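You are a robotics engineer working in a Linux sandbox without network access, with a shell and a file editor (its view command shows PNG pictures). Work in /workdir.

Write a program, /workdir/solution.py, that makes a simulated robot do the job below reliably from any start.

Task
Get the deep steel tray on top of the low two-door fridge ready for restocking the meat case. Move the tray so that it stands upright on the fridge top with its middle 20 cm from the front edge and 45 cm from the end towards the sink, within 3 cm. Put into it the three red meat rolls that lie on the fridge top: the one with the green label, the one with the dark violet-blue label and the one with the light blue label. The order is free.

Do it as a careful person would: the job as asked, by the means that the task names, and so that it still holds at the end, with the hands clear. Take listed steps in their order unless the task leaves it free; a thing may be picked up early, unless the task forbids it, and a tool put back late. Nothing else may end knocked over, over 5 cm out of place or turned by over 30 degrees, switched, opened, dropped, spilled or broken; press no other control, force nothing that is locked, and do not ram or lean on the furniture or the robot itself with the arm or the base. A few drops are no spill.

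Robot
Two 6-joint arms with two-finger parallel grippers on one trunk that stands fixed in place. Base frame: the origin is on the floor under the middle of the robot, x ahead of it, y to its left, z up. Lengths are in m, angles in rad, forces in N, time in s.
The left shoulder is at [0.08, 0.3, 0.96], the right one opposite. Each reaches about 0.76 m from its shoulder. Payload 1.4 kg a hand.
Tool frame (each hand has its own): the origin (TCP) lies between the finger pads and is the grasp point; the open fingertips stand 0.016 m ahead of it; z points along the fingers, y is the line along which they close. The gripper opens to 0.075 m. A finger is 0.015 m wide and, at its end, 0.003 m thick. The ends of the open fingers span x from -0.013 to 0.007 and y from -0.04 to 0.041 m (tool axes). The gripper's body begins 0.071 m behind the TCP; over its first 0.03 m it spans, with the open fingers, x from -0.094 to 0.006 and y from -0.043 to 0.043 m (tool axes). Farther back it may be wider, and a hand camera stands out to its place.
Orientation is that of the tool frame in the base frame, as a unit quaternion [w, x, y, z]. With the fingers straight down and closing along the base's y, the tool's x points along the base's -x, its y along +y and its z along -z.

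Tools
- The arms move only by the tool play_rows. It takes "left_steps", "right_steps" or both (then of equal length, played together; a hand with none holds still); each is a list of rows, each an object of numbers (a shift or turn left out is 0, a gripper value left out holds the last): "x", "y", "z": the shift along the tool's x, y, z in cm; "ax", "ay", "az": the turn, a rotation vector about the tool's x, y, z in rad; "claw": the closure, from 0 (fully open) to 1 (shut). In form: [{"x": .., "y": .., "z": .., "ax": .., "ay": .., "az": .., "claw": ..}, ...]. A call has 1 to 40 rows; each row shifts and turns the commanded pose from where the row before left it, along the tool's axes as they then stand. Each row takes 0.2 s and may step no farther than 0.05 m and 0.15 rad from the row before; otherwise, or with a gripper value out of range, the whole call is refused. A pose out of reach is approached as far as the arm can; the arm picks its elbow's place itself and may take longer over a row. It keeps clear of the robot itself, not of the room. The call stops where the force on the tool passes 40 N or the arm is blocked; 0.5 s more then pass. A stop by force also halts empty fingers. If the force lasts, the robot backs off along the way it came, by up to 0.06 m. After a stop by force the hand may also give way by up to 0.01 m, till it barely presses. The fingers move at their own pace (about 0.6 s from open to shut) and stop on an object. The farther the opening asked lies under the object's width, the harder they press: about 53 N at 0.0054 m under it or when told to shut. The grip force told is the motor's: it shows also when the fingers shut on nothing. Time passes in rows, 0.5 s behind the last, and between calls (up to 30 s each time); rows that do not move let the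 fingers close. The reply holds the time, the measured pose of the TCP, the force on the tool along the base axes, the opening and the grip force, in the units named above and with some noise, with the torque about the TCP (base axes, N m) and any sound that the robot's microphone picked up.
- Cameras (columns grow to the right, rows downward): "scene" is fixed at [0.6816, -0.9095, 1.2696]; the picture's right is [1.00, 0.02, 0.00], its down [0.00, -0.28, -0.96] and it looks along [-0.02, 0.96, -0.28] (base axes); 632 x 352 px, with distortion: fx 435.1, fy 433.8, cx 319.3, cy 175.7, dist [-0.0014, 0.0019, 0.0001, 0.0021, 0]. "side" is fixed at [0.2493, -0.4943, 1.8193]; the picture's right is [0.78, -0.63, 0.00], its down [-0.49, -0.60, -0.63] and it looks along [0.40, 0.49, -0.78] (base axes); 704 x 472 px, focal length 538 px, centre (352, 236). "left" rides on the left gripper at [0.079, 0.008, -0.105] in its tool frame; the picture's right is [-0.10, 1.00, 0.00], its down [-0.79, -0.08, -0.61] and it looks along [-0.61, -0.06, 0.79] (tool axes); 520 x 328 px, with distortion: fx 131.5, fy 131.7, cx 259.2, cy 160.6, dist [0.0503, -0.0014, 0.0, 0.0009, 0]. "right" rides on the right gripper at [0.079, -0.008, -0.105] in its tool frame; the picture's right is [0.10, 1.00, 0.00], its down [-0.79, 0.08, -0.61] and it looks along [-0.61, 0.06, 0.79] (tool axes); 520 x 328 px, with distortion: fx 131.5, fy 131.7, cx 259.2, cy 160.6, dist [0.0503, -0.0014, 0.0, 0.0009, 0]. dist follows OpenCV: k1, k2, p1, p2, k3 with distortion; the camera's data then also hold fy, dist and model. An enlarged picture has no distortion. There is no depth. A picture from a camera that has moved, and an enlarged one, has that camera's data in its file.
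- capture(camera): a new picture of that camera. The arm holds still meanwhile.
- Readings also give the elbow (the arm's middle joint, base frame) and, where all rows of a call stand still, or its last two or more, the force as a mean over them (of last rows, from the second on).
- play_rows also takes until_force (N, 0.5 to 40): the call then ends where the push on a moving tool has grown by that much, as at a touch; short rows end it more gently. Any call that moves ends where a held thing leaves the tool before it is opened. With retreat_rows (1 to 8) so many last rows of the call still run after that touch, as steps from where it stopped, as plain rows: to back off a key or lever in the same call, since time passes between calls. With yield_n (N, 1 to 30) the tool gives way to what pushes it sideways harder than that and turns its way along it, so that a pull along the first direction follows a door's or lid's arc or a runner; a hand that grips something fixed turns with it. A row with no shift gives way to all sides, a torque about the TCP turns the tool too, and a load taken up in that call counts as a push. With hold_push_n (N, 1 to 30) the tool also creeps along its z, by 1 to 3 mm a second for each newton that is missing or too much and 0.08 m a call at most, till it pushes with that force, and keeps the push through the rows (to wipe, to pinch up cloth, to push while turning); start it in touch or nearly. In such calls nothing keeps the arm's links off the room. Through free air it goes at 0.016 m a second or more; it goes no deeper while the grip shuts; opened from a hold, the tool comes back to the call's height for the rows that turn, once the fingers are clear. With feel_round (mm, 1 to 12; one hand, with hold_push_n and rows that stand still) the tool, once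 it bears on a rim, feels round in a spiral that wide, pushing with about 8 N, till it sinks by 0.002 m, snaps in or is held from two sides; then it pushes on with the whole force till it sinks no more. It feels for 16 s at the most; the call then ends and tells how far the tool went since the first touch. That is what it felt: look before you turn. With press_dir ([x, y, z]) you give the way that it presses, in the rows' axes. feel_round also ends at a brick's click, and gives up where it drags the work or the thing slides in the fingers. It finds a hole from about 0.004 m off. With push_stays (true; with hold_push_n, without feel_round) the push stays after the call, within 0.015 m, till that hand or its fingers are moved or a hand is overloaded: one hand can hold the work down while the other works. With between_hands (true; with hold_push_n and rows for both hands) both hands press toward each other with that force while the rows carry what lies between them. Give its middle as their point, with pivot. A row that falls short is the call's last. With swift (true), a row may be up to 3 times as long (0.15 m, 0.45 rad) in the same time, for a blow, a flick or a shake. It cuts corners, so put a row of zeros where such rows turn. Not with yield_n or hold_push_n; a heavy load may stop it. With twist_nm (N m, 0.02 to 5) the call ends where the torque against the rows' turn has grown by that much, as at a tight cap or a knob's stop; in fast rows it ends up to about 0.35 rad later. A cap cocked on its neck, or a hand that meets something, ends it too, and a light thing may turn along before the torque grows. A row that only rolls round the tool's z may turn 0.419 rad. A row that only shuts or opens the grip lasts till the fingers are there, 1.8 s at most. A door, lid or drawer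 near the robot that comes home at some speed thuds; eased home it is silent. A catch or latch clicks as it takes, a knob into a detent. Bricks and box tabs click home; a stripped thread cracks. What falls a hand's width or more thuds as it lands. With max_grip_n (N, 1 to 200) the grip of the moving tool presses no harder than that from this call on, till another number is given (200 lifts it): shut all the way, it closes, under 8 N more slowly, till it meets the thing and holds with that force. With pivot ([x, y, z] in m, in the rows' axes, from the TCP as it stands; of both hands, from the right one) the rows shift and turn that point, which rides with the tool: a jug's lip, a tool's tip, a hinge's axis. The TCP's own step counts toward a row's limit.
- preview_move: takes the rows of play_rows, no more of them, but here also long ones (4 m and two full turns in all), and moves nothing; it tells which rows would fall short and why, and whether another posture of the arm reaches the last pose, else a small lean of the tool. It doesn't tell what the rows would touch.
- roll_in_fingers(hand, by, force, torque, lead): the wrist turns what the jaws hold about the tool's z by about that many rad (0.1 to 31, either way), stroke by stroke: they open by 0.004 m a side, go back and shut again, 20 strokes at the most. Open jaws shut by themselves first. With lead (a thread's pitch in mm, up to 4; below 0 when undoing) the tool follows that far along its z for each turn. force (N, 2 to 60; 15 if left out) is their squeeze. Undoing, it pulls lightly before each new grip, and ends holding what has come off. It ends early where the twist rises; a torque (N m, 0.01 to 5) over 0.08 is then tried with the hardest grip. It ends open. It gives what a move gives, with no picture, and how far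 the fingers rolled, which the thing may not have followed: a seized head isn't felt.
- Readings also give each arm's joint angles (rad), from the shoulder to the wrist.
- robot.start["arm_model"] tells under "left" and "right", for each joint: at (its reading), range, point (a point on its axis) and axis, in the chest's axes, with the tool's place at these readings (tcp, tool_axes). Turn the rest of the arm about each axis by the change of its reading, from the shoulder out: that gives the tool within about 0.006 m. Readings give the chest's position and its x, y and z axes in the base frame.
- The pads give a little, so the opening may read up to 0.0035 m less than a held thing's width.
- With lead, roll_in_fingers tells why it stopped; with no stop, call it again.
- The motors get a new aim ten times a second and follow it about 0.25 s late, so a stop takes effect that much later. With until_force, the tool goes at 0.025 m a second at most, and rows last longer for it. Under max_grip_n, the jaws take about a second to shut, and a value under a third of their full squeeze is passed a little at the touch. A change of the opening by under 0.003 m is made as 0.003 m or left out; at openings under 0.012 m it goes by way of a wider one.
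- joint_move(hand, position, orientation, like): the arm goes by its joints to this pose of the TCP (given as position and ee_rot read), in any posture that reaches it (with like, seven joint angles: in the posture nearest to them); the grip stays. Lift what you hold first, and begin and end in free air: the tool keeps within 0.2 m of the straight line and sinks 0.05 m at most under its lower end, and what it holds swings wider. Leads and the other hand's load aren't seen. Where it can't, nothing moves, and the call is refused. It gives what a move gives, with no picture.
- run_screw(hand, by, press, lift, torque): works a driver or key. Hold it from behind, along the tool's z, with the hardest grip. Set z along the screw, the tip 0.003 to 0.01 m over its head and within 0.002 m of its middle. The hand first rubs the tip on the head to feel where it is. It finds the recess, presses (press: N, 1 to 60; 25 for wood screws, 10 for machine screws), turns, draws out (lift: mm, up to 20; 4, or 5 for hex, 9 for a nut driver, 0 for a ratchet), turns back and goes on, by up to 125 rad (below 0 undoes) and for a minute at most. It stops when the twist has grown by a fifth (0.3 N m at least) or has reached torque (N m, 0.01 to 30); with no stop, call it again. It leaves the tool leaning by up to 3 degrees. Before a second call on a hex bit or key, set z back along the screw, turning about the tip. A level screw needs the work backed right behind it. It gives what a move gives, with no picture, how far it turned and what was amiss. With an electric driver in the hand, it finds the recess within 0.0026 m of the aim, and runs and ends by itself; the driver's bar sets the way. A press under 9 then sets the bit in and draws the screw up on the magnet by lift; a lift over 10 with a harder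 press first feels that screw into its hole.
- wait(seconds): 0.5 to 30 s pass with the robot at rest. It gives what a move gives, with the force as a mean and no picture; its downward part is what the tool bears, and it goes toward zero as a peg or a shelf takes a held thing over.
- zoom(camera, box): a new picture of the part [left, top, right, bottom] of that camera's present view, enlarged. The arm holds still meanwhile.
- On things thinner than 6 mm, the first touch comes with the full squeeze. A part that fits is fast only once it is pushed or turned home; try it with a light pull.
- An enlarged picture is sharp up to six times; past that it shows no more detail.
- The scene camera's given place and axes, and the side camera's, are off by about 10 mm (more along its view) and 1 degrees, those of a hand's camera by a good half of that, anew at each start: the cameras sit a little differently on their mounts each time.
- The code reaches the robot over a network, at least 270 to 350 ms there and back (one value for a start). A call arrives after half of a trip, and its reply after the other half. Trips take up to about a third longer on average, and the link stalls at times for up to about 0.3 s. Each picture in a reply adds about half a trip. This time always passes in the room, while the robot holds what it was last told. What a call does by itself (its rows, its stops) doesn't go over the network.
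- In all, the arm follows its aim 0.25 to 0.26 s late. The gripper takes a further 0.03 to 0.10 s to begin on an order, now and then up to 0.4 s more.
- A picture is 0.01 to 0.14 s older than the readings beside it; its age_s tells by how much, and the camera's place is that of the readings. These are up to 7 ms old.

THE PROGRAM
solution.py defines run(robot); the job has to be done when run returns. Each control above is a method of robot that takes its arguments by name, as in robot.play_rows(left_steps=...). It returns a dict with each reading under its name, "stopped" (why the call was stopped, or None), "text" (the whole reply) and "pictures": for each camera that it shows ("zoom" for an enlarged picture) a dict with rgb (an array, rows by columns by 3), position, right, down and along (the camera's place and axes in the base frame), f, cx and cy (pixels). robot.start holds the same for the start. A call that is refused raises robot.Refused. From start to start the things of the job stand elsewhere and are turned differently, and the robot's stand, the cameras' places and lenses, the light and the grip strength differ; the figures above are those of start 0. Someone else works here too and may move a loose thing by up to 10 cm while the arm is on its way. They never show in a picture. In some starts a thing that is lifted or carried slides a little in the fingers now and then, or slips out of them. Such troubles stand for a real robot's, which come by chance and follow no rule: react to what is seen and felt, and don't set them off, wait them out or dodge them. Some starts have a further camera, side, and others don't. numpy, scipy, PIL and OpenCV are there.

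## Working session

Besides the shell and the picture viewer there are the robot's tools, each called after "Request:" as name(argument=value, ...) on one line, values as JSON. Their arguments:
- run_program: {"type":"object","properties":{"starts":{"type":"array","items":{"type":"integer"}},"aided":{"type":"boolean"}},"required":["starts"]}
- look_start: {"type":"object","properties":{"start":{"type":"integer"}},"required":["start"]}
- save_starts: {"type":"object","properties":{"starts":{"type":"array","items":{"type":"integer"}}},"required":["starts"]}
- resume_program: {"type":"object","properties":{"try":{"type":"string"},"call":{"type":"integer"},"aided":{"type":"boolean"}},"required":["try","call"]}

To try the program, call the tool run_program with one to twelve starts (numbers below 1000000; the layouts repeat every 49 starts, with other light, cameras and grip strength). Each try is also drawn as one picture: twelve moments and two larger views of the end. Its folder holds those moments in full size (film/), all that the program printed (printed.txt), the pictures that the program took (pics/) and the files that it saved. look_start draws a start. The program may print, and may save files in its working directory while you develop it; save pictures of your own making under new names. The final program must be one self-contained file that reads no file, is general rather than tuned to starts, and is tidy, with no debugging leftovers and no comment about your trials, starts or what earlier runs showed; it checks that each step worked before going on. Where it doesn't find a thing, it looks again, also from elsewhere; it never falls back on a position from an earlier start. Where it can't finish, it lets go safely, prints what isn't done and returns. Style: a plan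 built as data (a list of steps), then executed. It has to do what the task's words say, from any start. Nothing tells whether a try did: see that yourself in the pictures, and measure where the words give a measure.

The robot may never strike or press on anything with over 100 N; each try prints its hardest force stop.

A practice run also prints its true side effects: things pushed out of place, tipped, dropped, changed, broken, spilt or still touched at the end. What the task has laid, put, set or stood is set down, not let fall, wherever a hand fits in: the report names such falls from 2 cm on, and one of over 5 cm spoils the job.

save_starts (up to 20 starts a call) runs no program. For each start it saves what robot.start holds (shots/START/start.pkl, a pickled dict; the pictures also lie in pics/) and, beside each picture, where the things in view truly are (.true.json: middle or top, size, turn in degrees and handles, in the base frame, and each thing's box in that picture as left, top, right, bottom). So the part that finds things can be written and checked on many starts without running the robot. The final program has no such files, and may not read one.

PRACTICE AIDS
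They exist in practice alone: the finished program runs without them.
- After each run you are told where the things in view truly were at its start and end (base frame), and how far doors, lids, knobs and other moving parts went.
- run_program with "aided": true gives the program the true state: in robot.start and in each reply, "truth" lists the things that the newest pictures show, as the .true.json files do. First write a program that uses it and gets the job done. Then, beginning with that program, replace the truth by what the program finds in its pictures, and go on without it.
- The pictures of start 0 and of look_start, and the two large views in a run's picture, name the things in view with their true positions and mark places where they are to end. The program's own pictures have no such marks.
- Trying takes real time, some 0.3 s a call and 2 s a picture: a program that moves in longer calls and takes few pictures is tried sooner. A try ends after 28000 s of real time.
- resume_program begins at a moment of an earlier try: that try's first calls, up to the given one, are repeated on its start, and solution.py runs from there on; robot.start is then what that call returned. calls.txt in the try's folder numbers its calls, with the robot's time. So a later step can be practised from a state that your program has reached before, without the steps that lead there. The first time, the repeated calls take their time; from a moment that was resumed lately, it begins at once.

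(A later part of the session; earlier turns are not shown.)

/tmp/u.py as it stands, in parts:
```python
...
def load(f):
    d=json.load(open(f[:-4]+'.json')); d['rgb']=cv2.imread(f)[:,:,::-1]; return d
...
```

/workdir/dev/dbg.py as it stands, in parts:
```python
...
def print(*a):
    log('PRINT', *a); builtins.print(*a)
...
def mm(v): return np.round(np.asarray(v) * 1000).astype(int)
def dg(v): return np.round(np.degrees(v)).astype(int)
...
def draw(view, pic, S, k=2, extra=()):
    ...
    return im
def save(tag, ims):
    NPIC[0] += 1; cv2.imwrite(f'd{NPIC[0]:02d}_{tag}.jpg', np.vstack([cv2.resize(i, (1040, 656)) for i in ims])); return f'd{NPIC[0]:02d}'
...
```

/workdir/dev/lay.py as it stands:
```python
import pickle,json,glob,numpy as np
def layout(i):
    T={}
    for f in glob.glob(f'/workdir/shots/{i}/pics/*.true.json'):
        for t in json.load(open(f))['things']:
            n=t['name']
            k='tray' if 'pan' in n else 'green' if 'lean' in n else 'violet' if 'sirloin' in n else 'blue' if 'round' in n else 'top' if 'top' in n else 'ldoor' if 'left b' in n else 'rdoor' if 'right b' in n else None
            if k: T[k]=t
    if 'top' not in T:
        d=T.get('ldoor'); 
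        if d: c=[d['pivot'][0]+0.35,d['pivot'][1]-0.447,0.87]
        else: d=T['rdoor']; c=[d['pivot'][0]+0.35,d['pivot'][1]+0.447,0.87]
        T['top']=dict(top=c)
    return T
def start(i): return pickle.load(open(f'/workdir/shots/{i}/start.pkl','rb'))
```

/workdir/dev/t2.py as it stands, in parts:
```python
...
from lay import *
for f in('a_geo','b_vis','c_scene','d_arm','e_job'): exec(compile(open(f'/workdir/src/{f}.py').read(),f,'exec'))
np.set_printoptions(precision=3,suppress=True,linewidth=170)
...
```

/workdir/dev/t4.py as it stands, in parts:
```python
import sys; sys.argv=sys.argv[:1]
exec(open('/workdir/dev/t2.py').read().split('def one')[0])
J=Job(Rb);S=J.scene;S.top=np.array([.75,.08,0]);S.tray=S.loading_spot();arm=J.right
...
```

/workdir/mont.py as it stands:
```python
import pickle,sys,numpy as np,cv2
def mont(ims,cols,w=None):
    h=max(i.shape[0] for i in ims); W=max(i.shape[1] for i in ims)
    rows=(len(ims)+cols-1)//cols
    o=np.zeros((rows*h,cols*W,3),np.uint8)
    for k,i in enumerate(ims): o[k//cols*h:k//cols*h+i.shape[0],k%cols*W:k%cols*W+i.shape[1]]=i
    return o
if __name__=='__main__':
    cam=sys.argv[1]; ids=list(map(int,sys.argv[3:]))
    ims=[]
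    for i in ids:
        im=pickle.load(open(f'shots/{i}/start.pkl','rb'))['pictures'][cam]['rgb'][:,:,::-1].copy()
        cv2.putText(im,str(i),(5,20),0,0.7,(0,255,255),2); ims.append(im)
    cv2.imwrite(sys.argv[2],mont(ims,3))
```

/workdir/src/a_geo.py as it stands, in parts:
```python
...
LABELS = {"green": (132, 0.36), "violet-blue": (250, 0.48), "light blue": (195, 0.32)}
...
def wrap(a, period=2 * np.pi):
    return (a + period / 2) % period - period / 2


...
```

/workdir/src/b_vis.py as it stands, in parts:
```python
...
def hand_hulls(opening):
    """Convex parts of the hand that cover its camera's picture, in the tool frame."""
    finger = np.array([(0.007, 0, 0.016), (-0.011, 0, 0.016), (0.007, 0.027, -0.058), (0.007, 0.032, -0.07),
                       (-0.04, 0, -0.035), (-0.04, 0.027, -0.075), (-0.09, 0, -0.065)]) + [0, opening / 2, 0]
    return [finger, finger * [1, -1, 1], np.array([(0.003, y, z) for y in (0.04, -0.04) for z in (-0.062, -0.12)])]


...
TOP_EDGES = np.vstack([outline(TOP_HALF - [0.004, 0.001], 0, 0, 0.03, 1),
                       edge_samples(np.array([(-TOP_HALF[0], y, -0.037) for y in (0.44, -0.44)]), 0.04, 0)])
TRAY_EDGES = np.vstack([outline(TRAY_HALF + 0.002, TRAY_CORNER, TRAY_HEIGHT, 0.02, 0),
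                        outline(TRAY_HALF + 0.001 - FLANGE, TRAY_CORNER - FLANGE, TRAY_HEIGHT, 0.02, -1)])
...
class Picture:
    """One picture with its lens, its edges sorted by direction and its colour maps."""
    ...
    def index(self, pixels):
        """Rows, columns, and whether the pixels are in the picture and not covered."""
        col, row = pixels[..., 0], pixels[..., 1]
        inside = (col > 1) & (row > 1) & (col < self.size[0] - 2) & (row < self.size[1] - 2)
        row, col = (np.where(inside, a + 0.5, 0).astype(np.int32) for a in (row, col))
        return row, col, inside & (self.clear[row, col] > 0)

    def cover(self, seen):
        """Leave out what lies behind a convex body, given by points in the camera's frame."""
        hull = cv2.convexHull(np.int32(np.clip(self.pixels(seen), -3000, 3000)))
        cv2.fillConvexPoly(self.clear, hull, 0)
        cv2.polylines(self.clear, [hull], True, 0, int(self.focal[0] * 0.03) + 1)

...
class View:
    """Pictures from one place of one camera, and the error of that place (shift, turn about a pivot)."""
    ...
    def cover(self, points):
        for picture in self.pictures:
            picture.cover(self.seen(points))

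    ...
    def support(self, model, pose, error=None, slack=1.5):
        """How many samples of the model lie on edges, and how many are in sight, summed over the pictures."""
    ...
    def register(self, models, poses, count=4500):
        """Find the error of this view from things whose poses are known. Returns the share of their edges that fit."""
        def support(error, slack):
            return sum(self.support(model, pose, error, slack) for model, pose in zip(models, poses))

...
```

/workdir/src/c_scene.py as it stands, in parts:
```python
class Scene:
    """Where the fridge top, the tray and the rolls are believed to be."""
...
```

View /tmp/m.png

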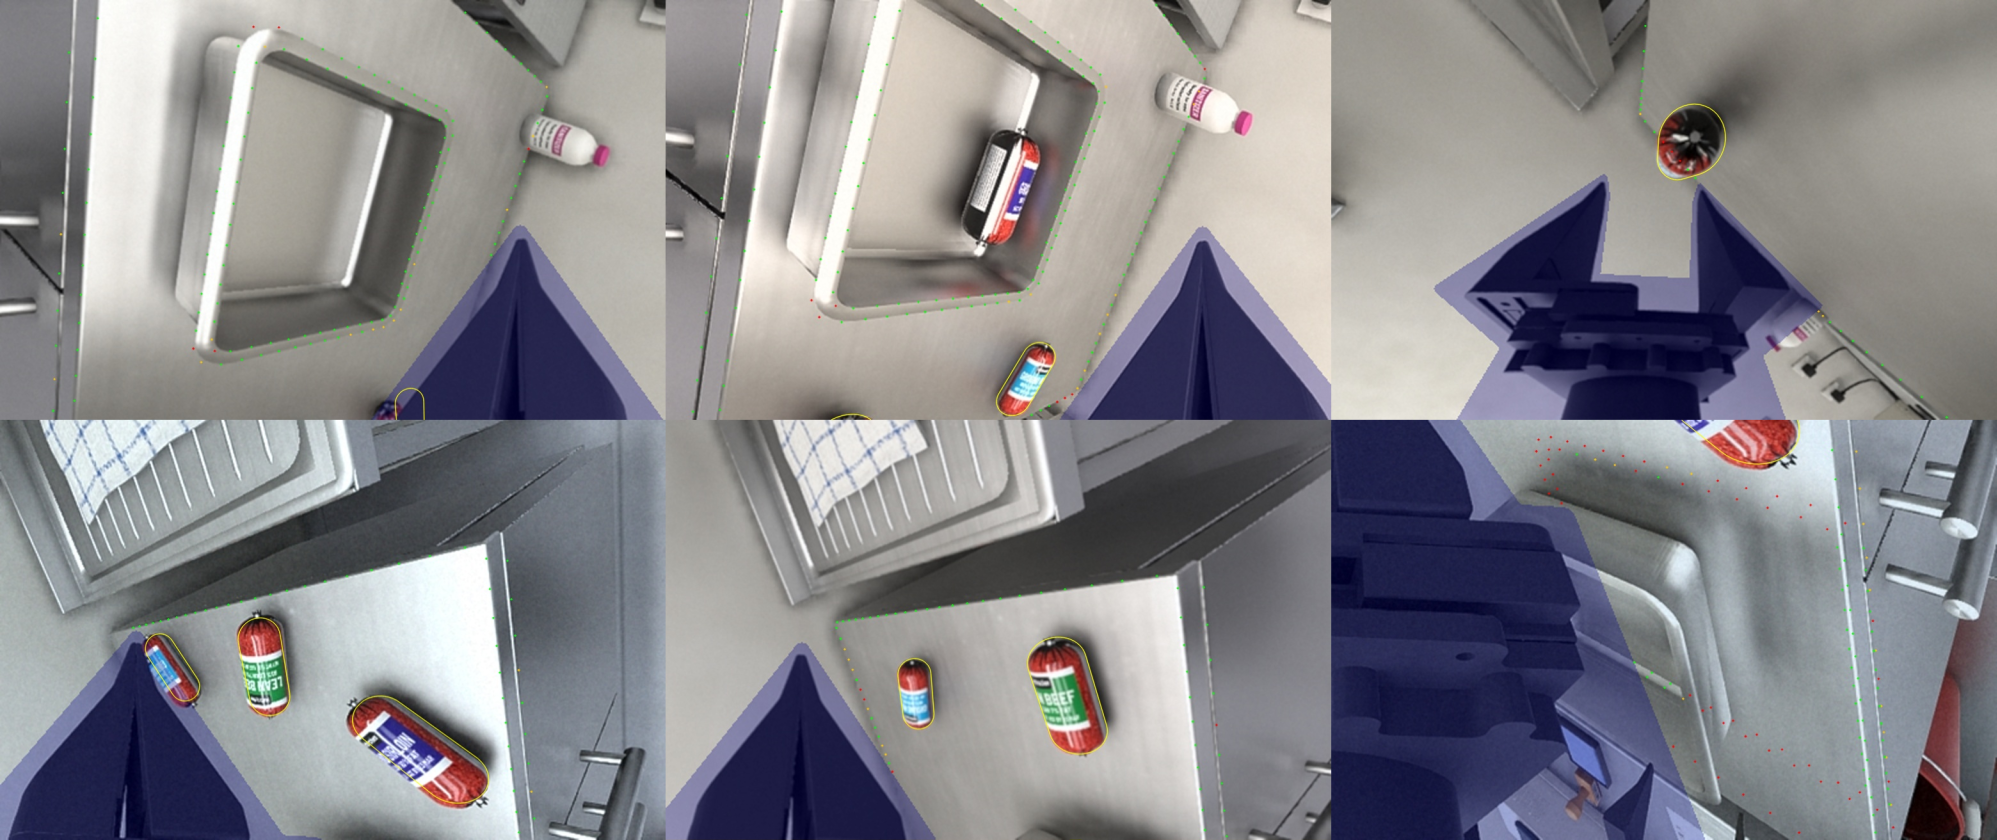

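```bash
cd /workdir && python3 - <<'E'
import sys; sys.path.insert(0,'dev');sys.path.insert(0,'.')
from lay import *
import cv2
from mont import mont
ims=[]
for i in range(0,60):
    s=start(i);d=s['pictures']['scene'];T=layout(i)
    if i<60: print(i,np.round(d['position']-np.array(T['top']['top']),2).tolist(),round(d['f']),'S' if 'side' in s['pictures'] else '-',end=' | ')
    if i%2==1: ims.append(cv2.resize(d['rgb'][:,:,::-1],(380,212),interpolation=cv2.INTER_AREA))
cv2.imwrite('/tmp/m.png',mont(ims,5))
E
```

```text
0 [-0.02, -1.04, 0.4] 435 S | 1 [-0.06, 1.34, 0.69] 474 S | 2 [-0.02, 1.35, 0.67] 474 S | 3 [-0.17, 1.01, 0.48] 412 S | 4 [-0.11, -0.98, 0.6] 430 S | 5 [-0.01, -1.04, 0.37] 452 S | 6 [0.14, 0.15, 1.25] 474 S | 7 [-0.0, -1.42, 0.5] 474 S | 8 [-0.18, 1.33, 0.48] 474 S | 9 [0.06, 0.92, 0.62] 418 S | 10 [-0.14, -1.32, 0.72] 474 S | 11 [0.14, -1.03, 0.36] 427 S | 12 [0.08, -1.02, 0.51] 392 S | 13 [0.2, -1.03, 0.37] 403 S | 14 [0.19, -1.35, 0.55] 474 S | 15 [-0.14, -0.96, 0.64] 404 S | 16 [0.05, -1.02, 0.53] 401 S | 17 [0.07, 1.32, 0.73] 474 S | 18 [0.19, -1.02, 0.39] 394 S | 19 [-0.12, 0.97, 0.48] 396 S | 20 [-0.04, 0.99, 0.44] 418 S | 21 [0.15, -0.96, 0.6] 355 S | 22 [-0.15, -0.99, 0.57] 437 S | 23 [-0.04, 1.26, 0.72] 474 S | 24 [-0.06, 0.99, 0.59] 424 S | 25 [0.16, 0.99, 0.53] 474 S | 26 [-0.16, 1.0, 0.54] 405 S | 27 [-0.19, 0.97, 0.45] 390 S | 28 [-0.11, 1.06, 0.41] 450 S | 29 [-0.1, -1.0, 0.56] 411 S | 30 [0.06, -1.06, 0.38] 451 S | 31 [-0.03, -1.03, 0.44] 425 S | 32 [-0.02, -0.98, 0.6] 391 S | 33 [-0.03, 1.02, 0.55] 449 S | 34 [0.14, -1.06, 0.49] 385 S | 35 [0.15, -0.99, 0.57] 354 S | 36 [0.07, -1.37, 0.55] 474 S | 37 [0.01, -1.0, 0.56] 393 S | 38 [0.09, -1.0, 0.53] 380 S | 39 [0.2, -1.03, 0.59] 388 S | 40 [-0.33, 0.95, 0.59] 385 S | 41 [0.11, -1.37, 0.56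] 474 S | 42 [0.17, -1.04, 0.52] 371 S | 43 [-0.06, -1.73, 0.75] 474 S | 44 [-0.09, -1.05, 0.51] 445 S | 45 [-0.07, 1.32, 0.46] 474 S | 46 [0.13, 0.98, 0.63] 460 S | 47 [-0.1, -1.36, 0.58] 474 S | 48 [-0.01, 0.99, 0.41] 428 S | 49 [0.02, 1.0, 0.46] 442 S | 50 [0.09, 1.03, 0.45] 474 S | 51 [0.07, 1.3, 0.78] 474 S | 52 [-0.07, 0.97, 0.63] 405 S | 53 [-0.29, -0.98, 0.48] 474 S | 54 [0.03, -1.01, 0.49] 398 S | 55 [-0.13, -1.37, 0.56] 474 S | 56 [0.07, -1.39, 0.62] 474 S | 57 [0.06, 0.99, 0.41] 441 S | 58 [-0.07, -1.07, 0.46] 464 S | 59 [0.06, -1.04, 0.45] 406 S | 
```

View /tmp/m.png

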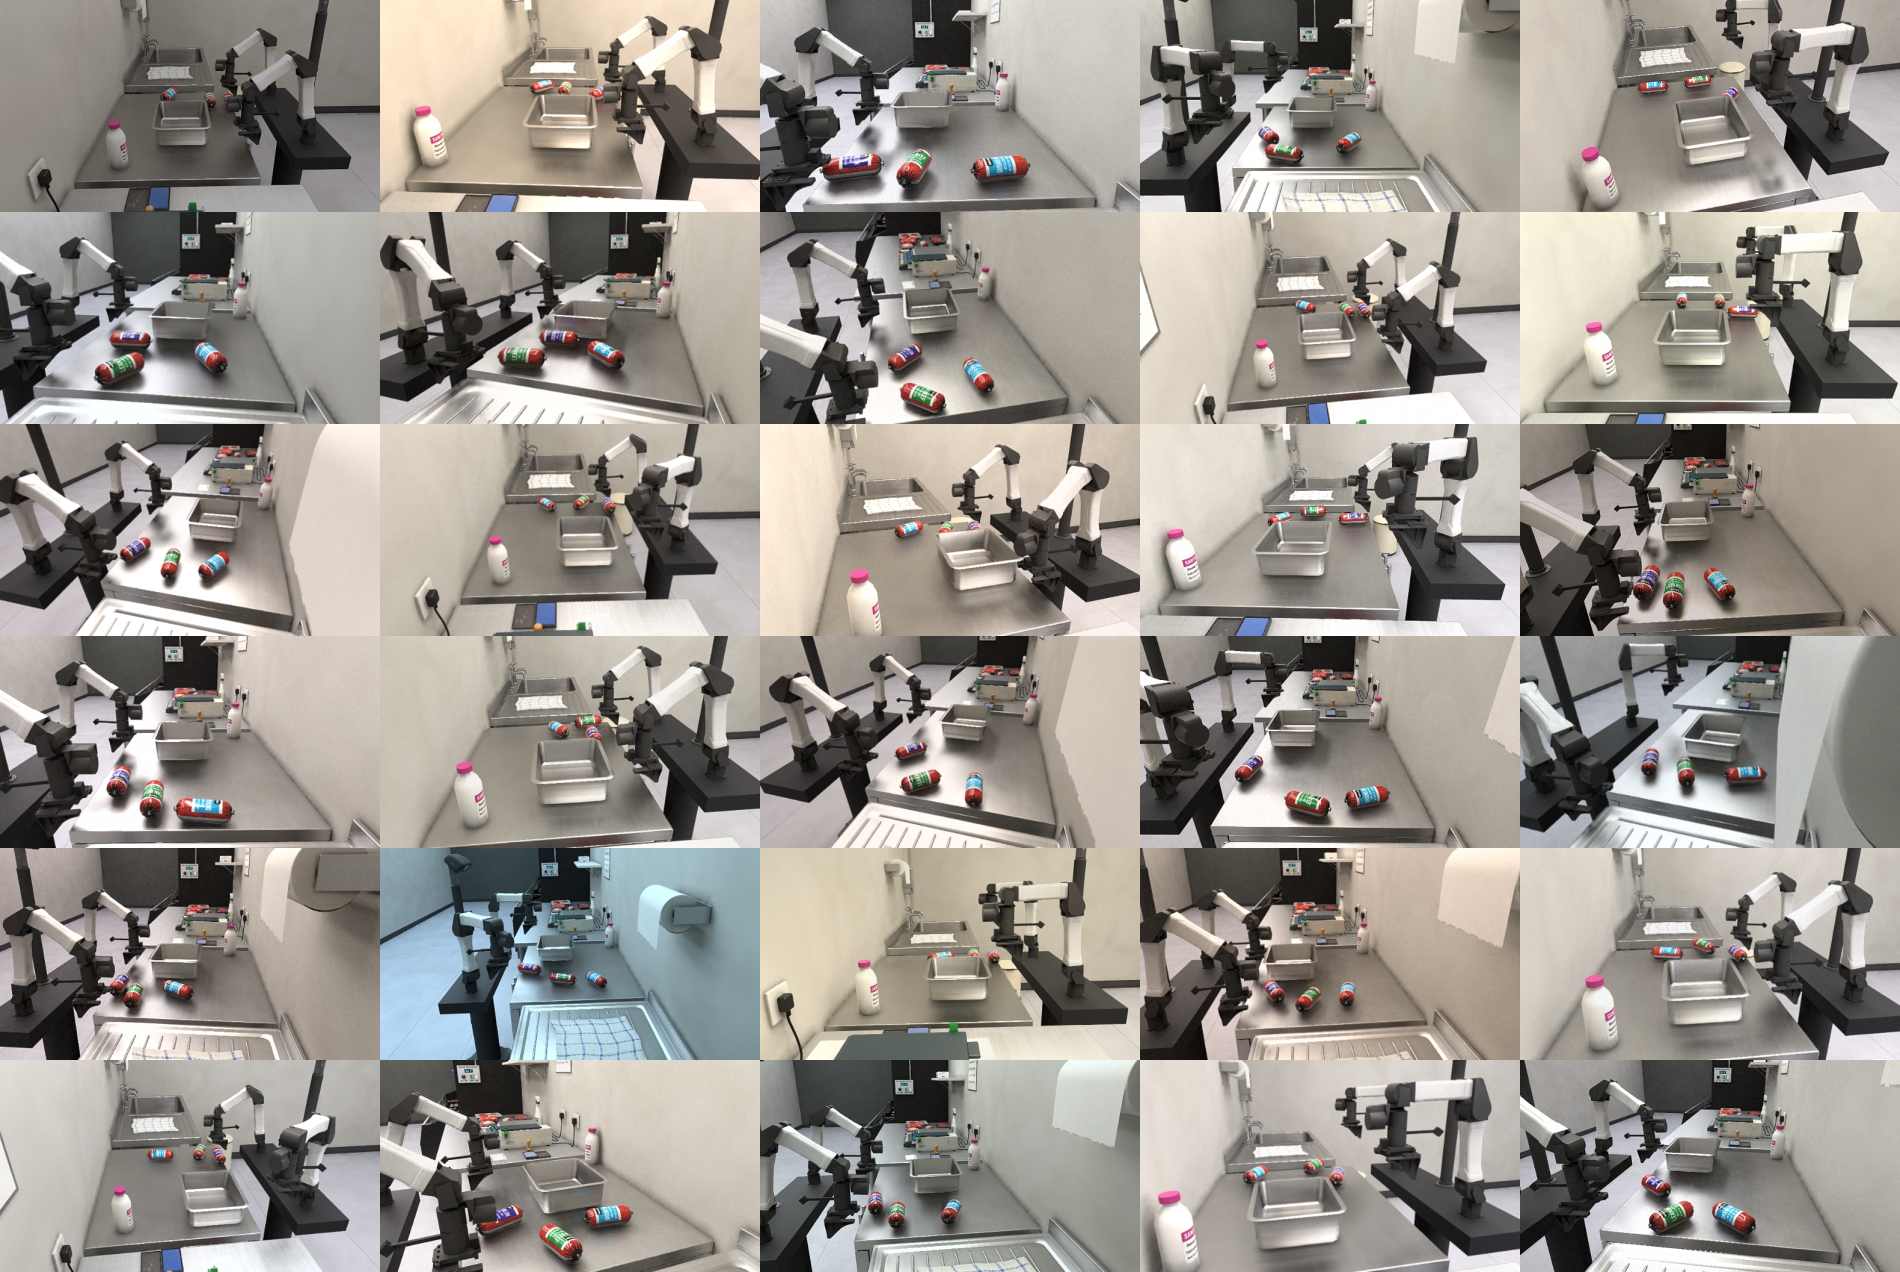

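```bash
cd /workdir && export OMP_NUM_THREADS=1 OPENBLAS_NUM_THREADS=1; cat > dev/off.py <<'E'
import sys,time,glob,pickle; sys.path.insert(0,'/workdir/dev');sys.path.insert(0,'/workdir')
from lay import *
from mont import mont
for f in('a_geo','b_vis','c_scene','d_arm','e_job'): exec(compile(open(f'/workdir/src/{f}.py').read(),f,'exec'))
_d=open('/workdir/dev/dbg.py').read();exec(_d[_d.index('def mm('):_d.index('def save(')])
np.set_printoptions(precision=3,suppress=True,linewidth=190);cv2.setNumThreads(1)
def raw(d): return pickle.load(open(f'/workdir/runs/{d}/raw.pkl','rb'))
def view_of(r,k=None):
    p,R=r['pose'];v=View([Picture(d) for d in r['pics'][:k]],r['position'],r['axes'],p,(0.007,0.045))
    for H in hand_hulls(r['opening']): v.cover(p+H@R.T)
    return v
def true_scene(r):
    S=Scene();T=r['true'];S.top=np.r_[T['top']['top'][:2],0];S.tray=np.r_[T['tray']['centre'][:2],wrap(np.radians(T['tray']['yaw']+90),np.pi)]
    S.rolls={l:np.r_[T[l]['centre'],np.radians(T[l]['yaw']),0,0] for l in LABELS if l in T};return S
E
cat > /tmp/a.py <<'E'
exec(open('/workdir/dev/off.py').read())
r=raw('013_start24')[1];S=true_scene(r);v=view_of(r);ims=[]
for k in range(4):
    v.error=np.zeros(6);s=v.register([TOP_EDGES,TRAY_EDGES],[S.top,S.tray],20000);print(s,v.support(TOP_EDGES,S.top),v.support(TRAY_EDGES,S.tray),mm(v.error[:3]),dg(v.error[3:]))
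    if k<2: ims+=[draw(v,p,S) for p in v.pictures]
cv2.imwrite('/tmp/m.png',mont(ims,2))
E
python3 /tmp/a.py
```

```text
0.736467503876728 [102.59 128.  ] [30.711 53.   ] [  0   2 -15] [-2  9  2]
0.7366502726777182 [101.15 127.  ] [31.447 53.   ] [  0   4 -11] [-2  9  2]
0.7145528793666096 [104.869 127.   ] [25.895 56.   ] [-12  -6  -3] [-1  8  2]
0.7251701836631369 [101.418 129.   ] [30.563 53.   ] [ 0  5 -5] [-2  9  2]
```

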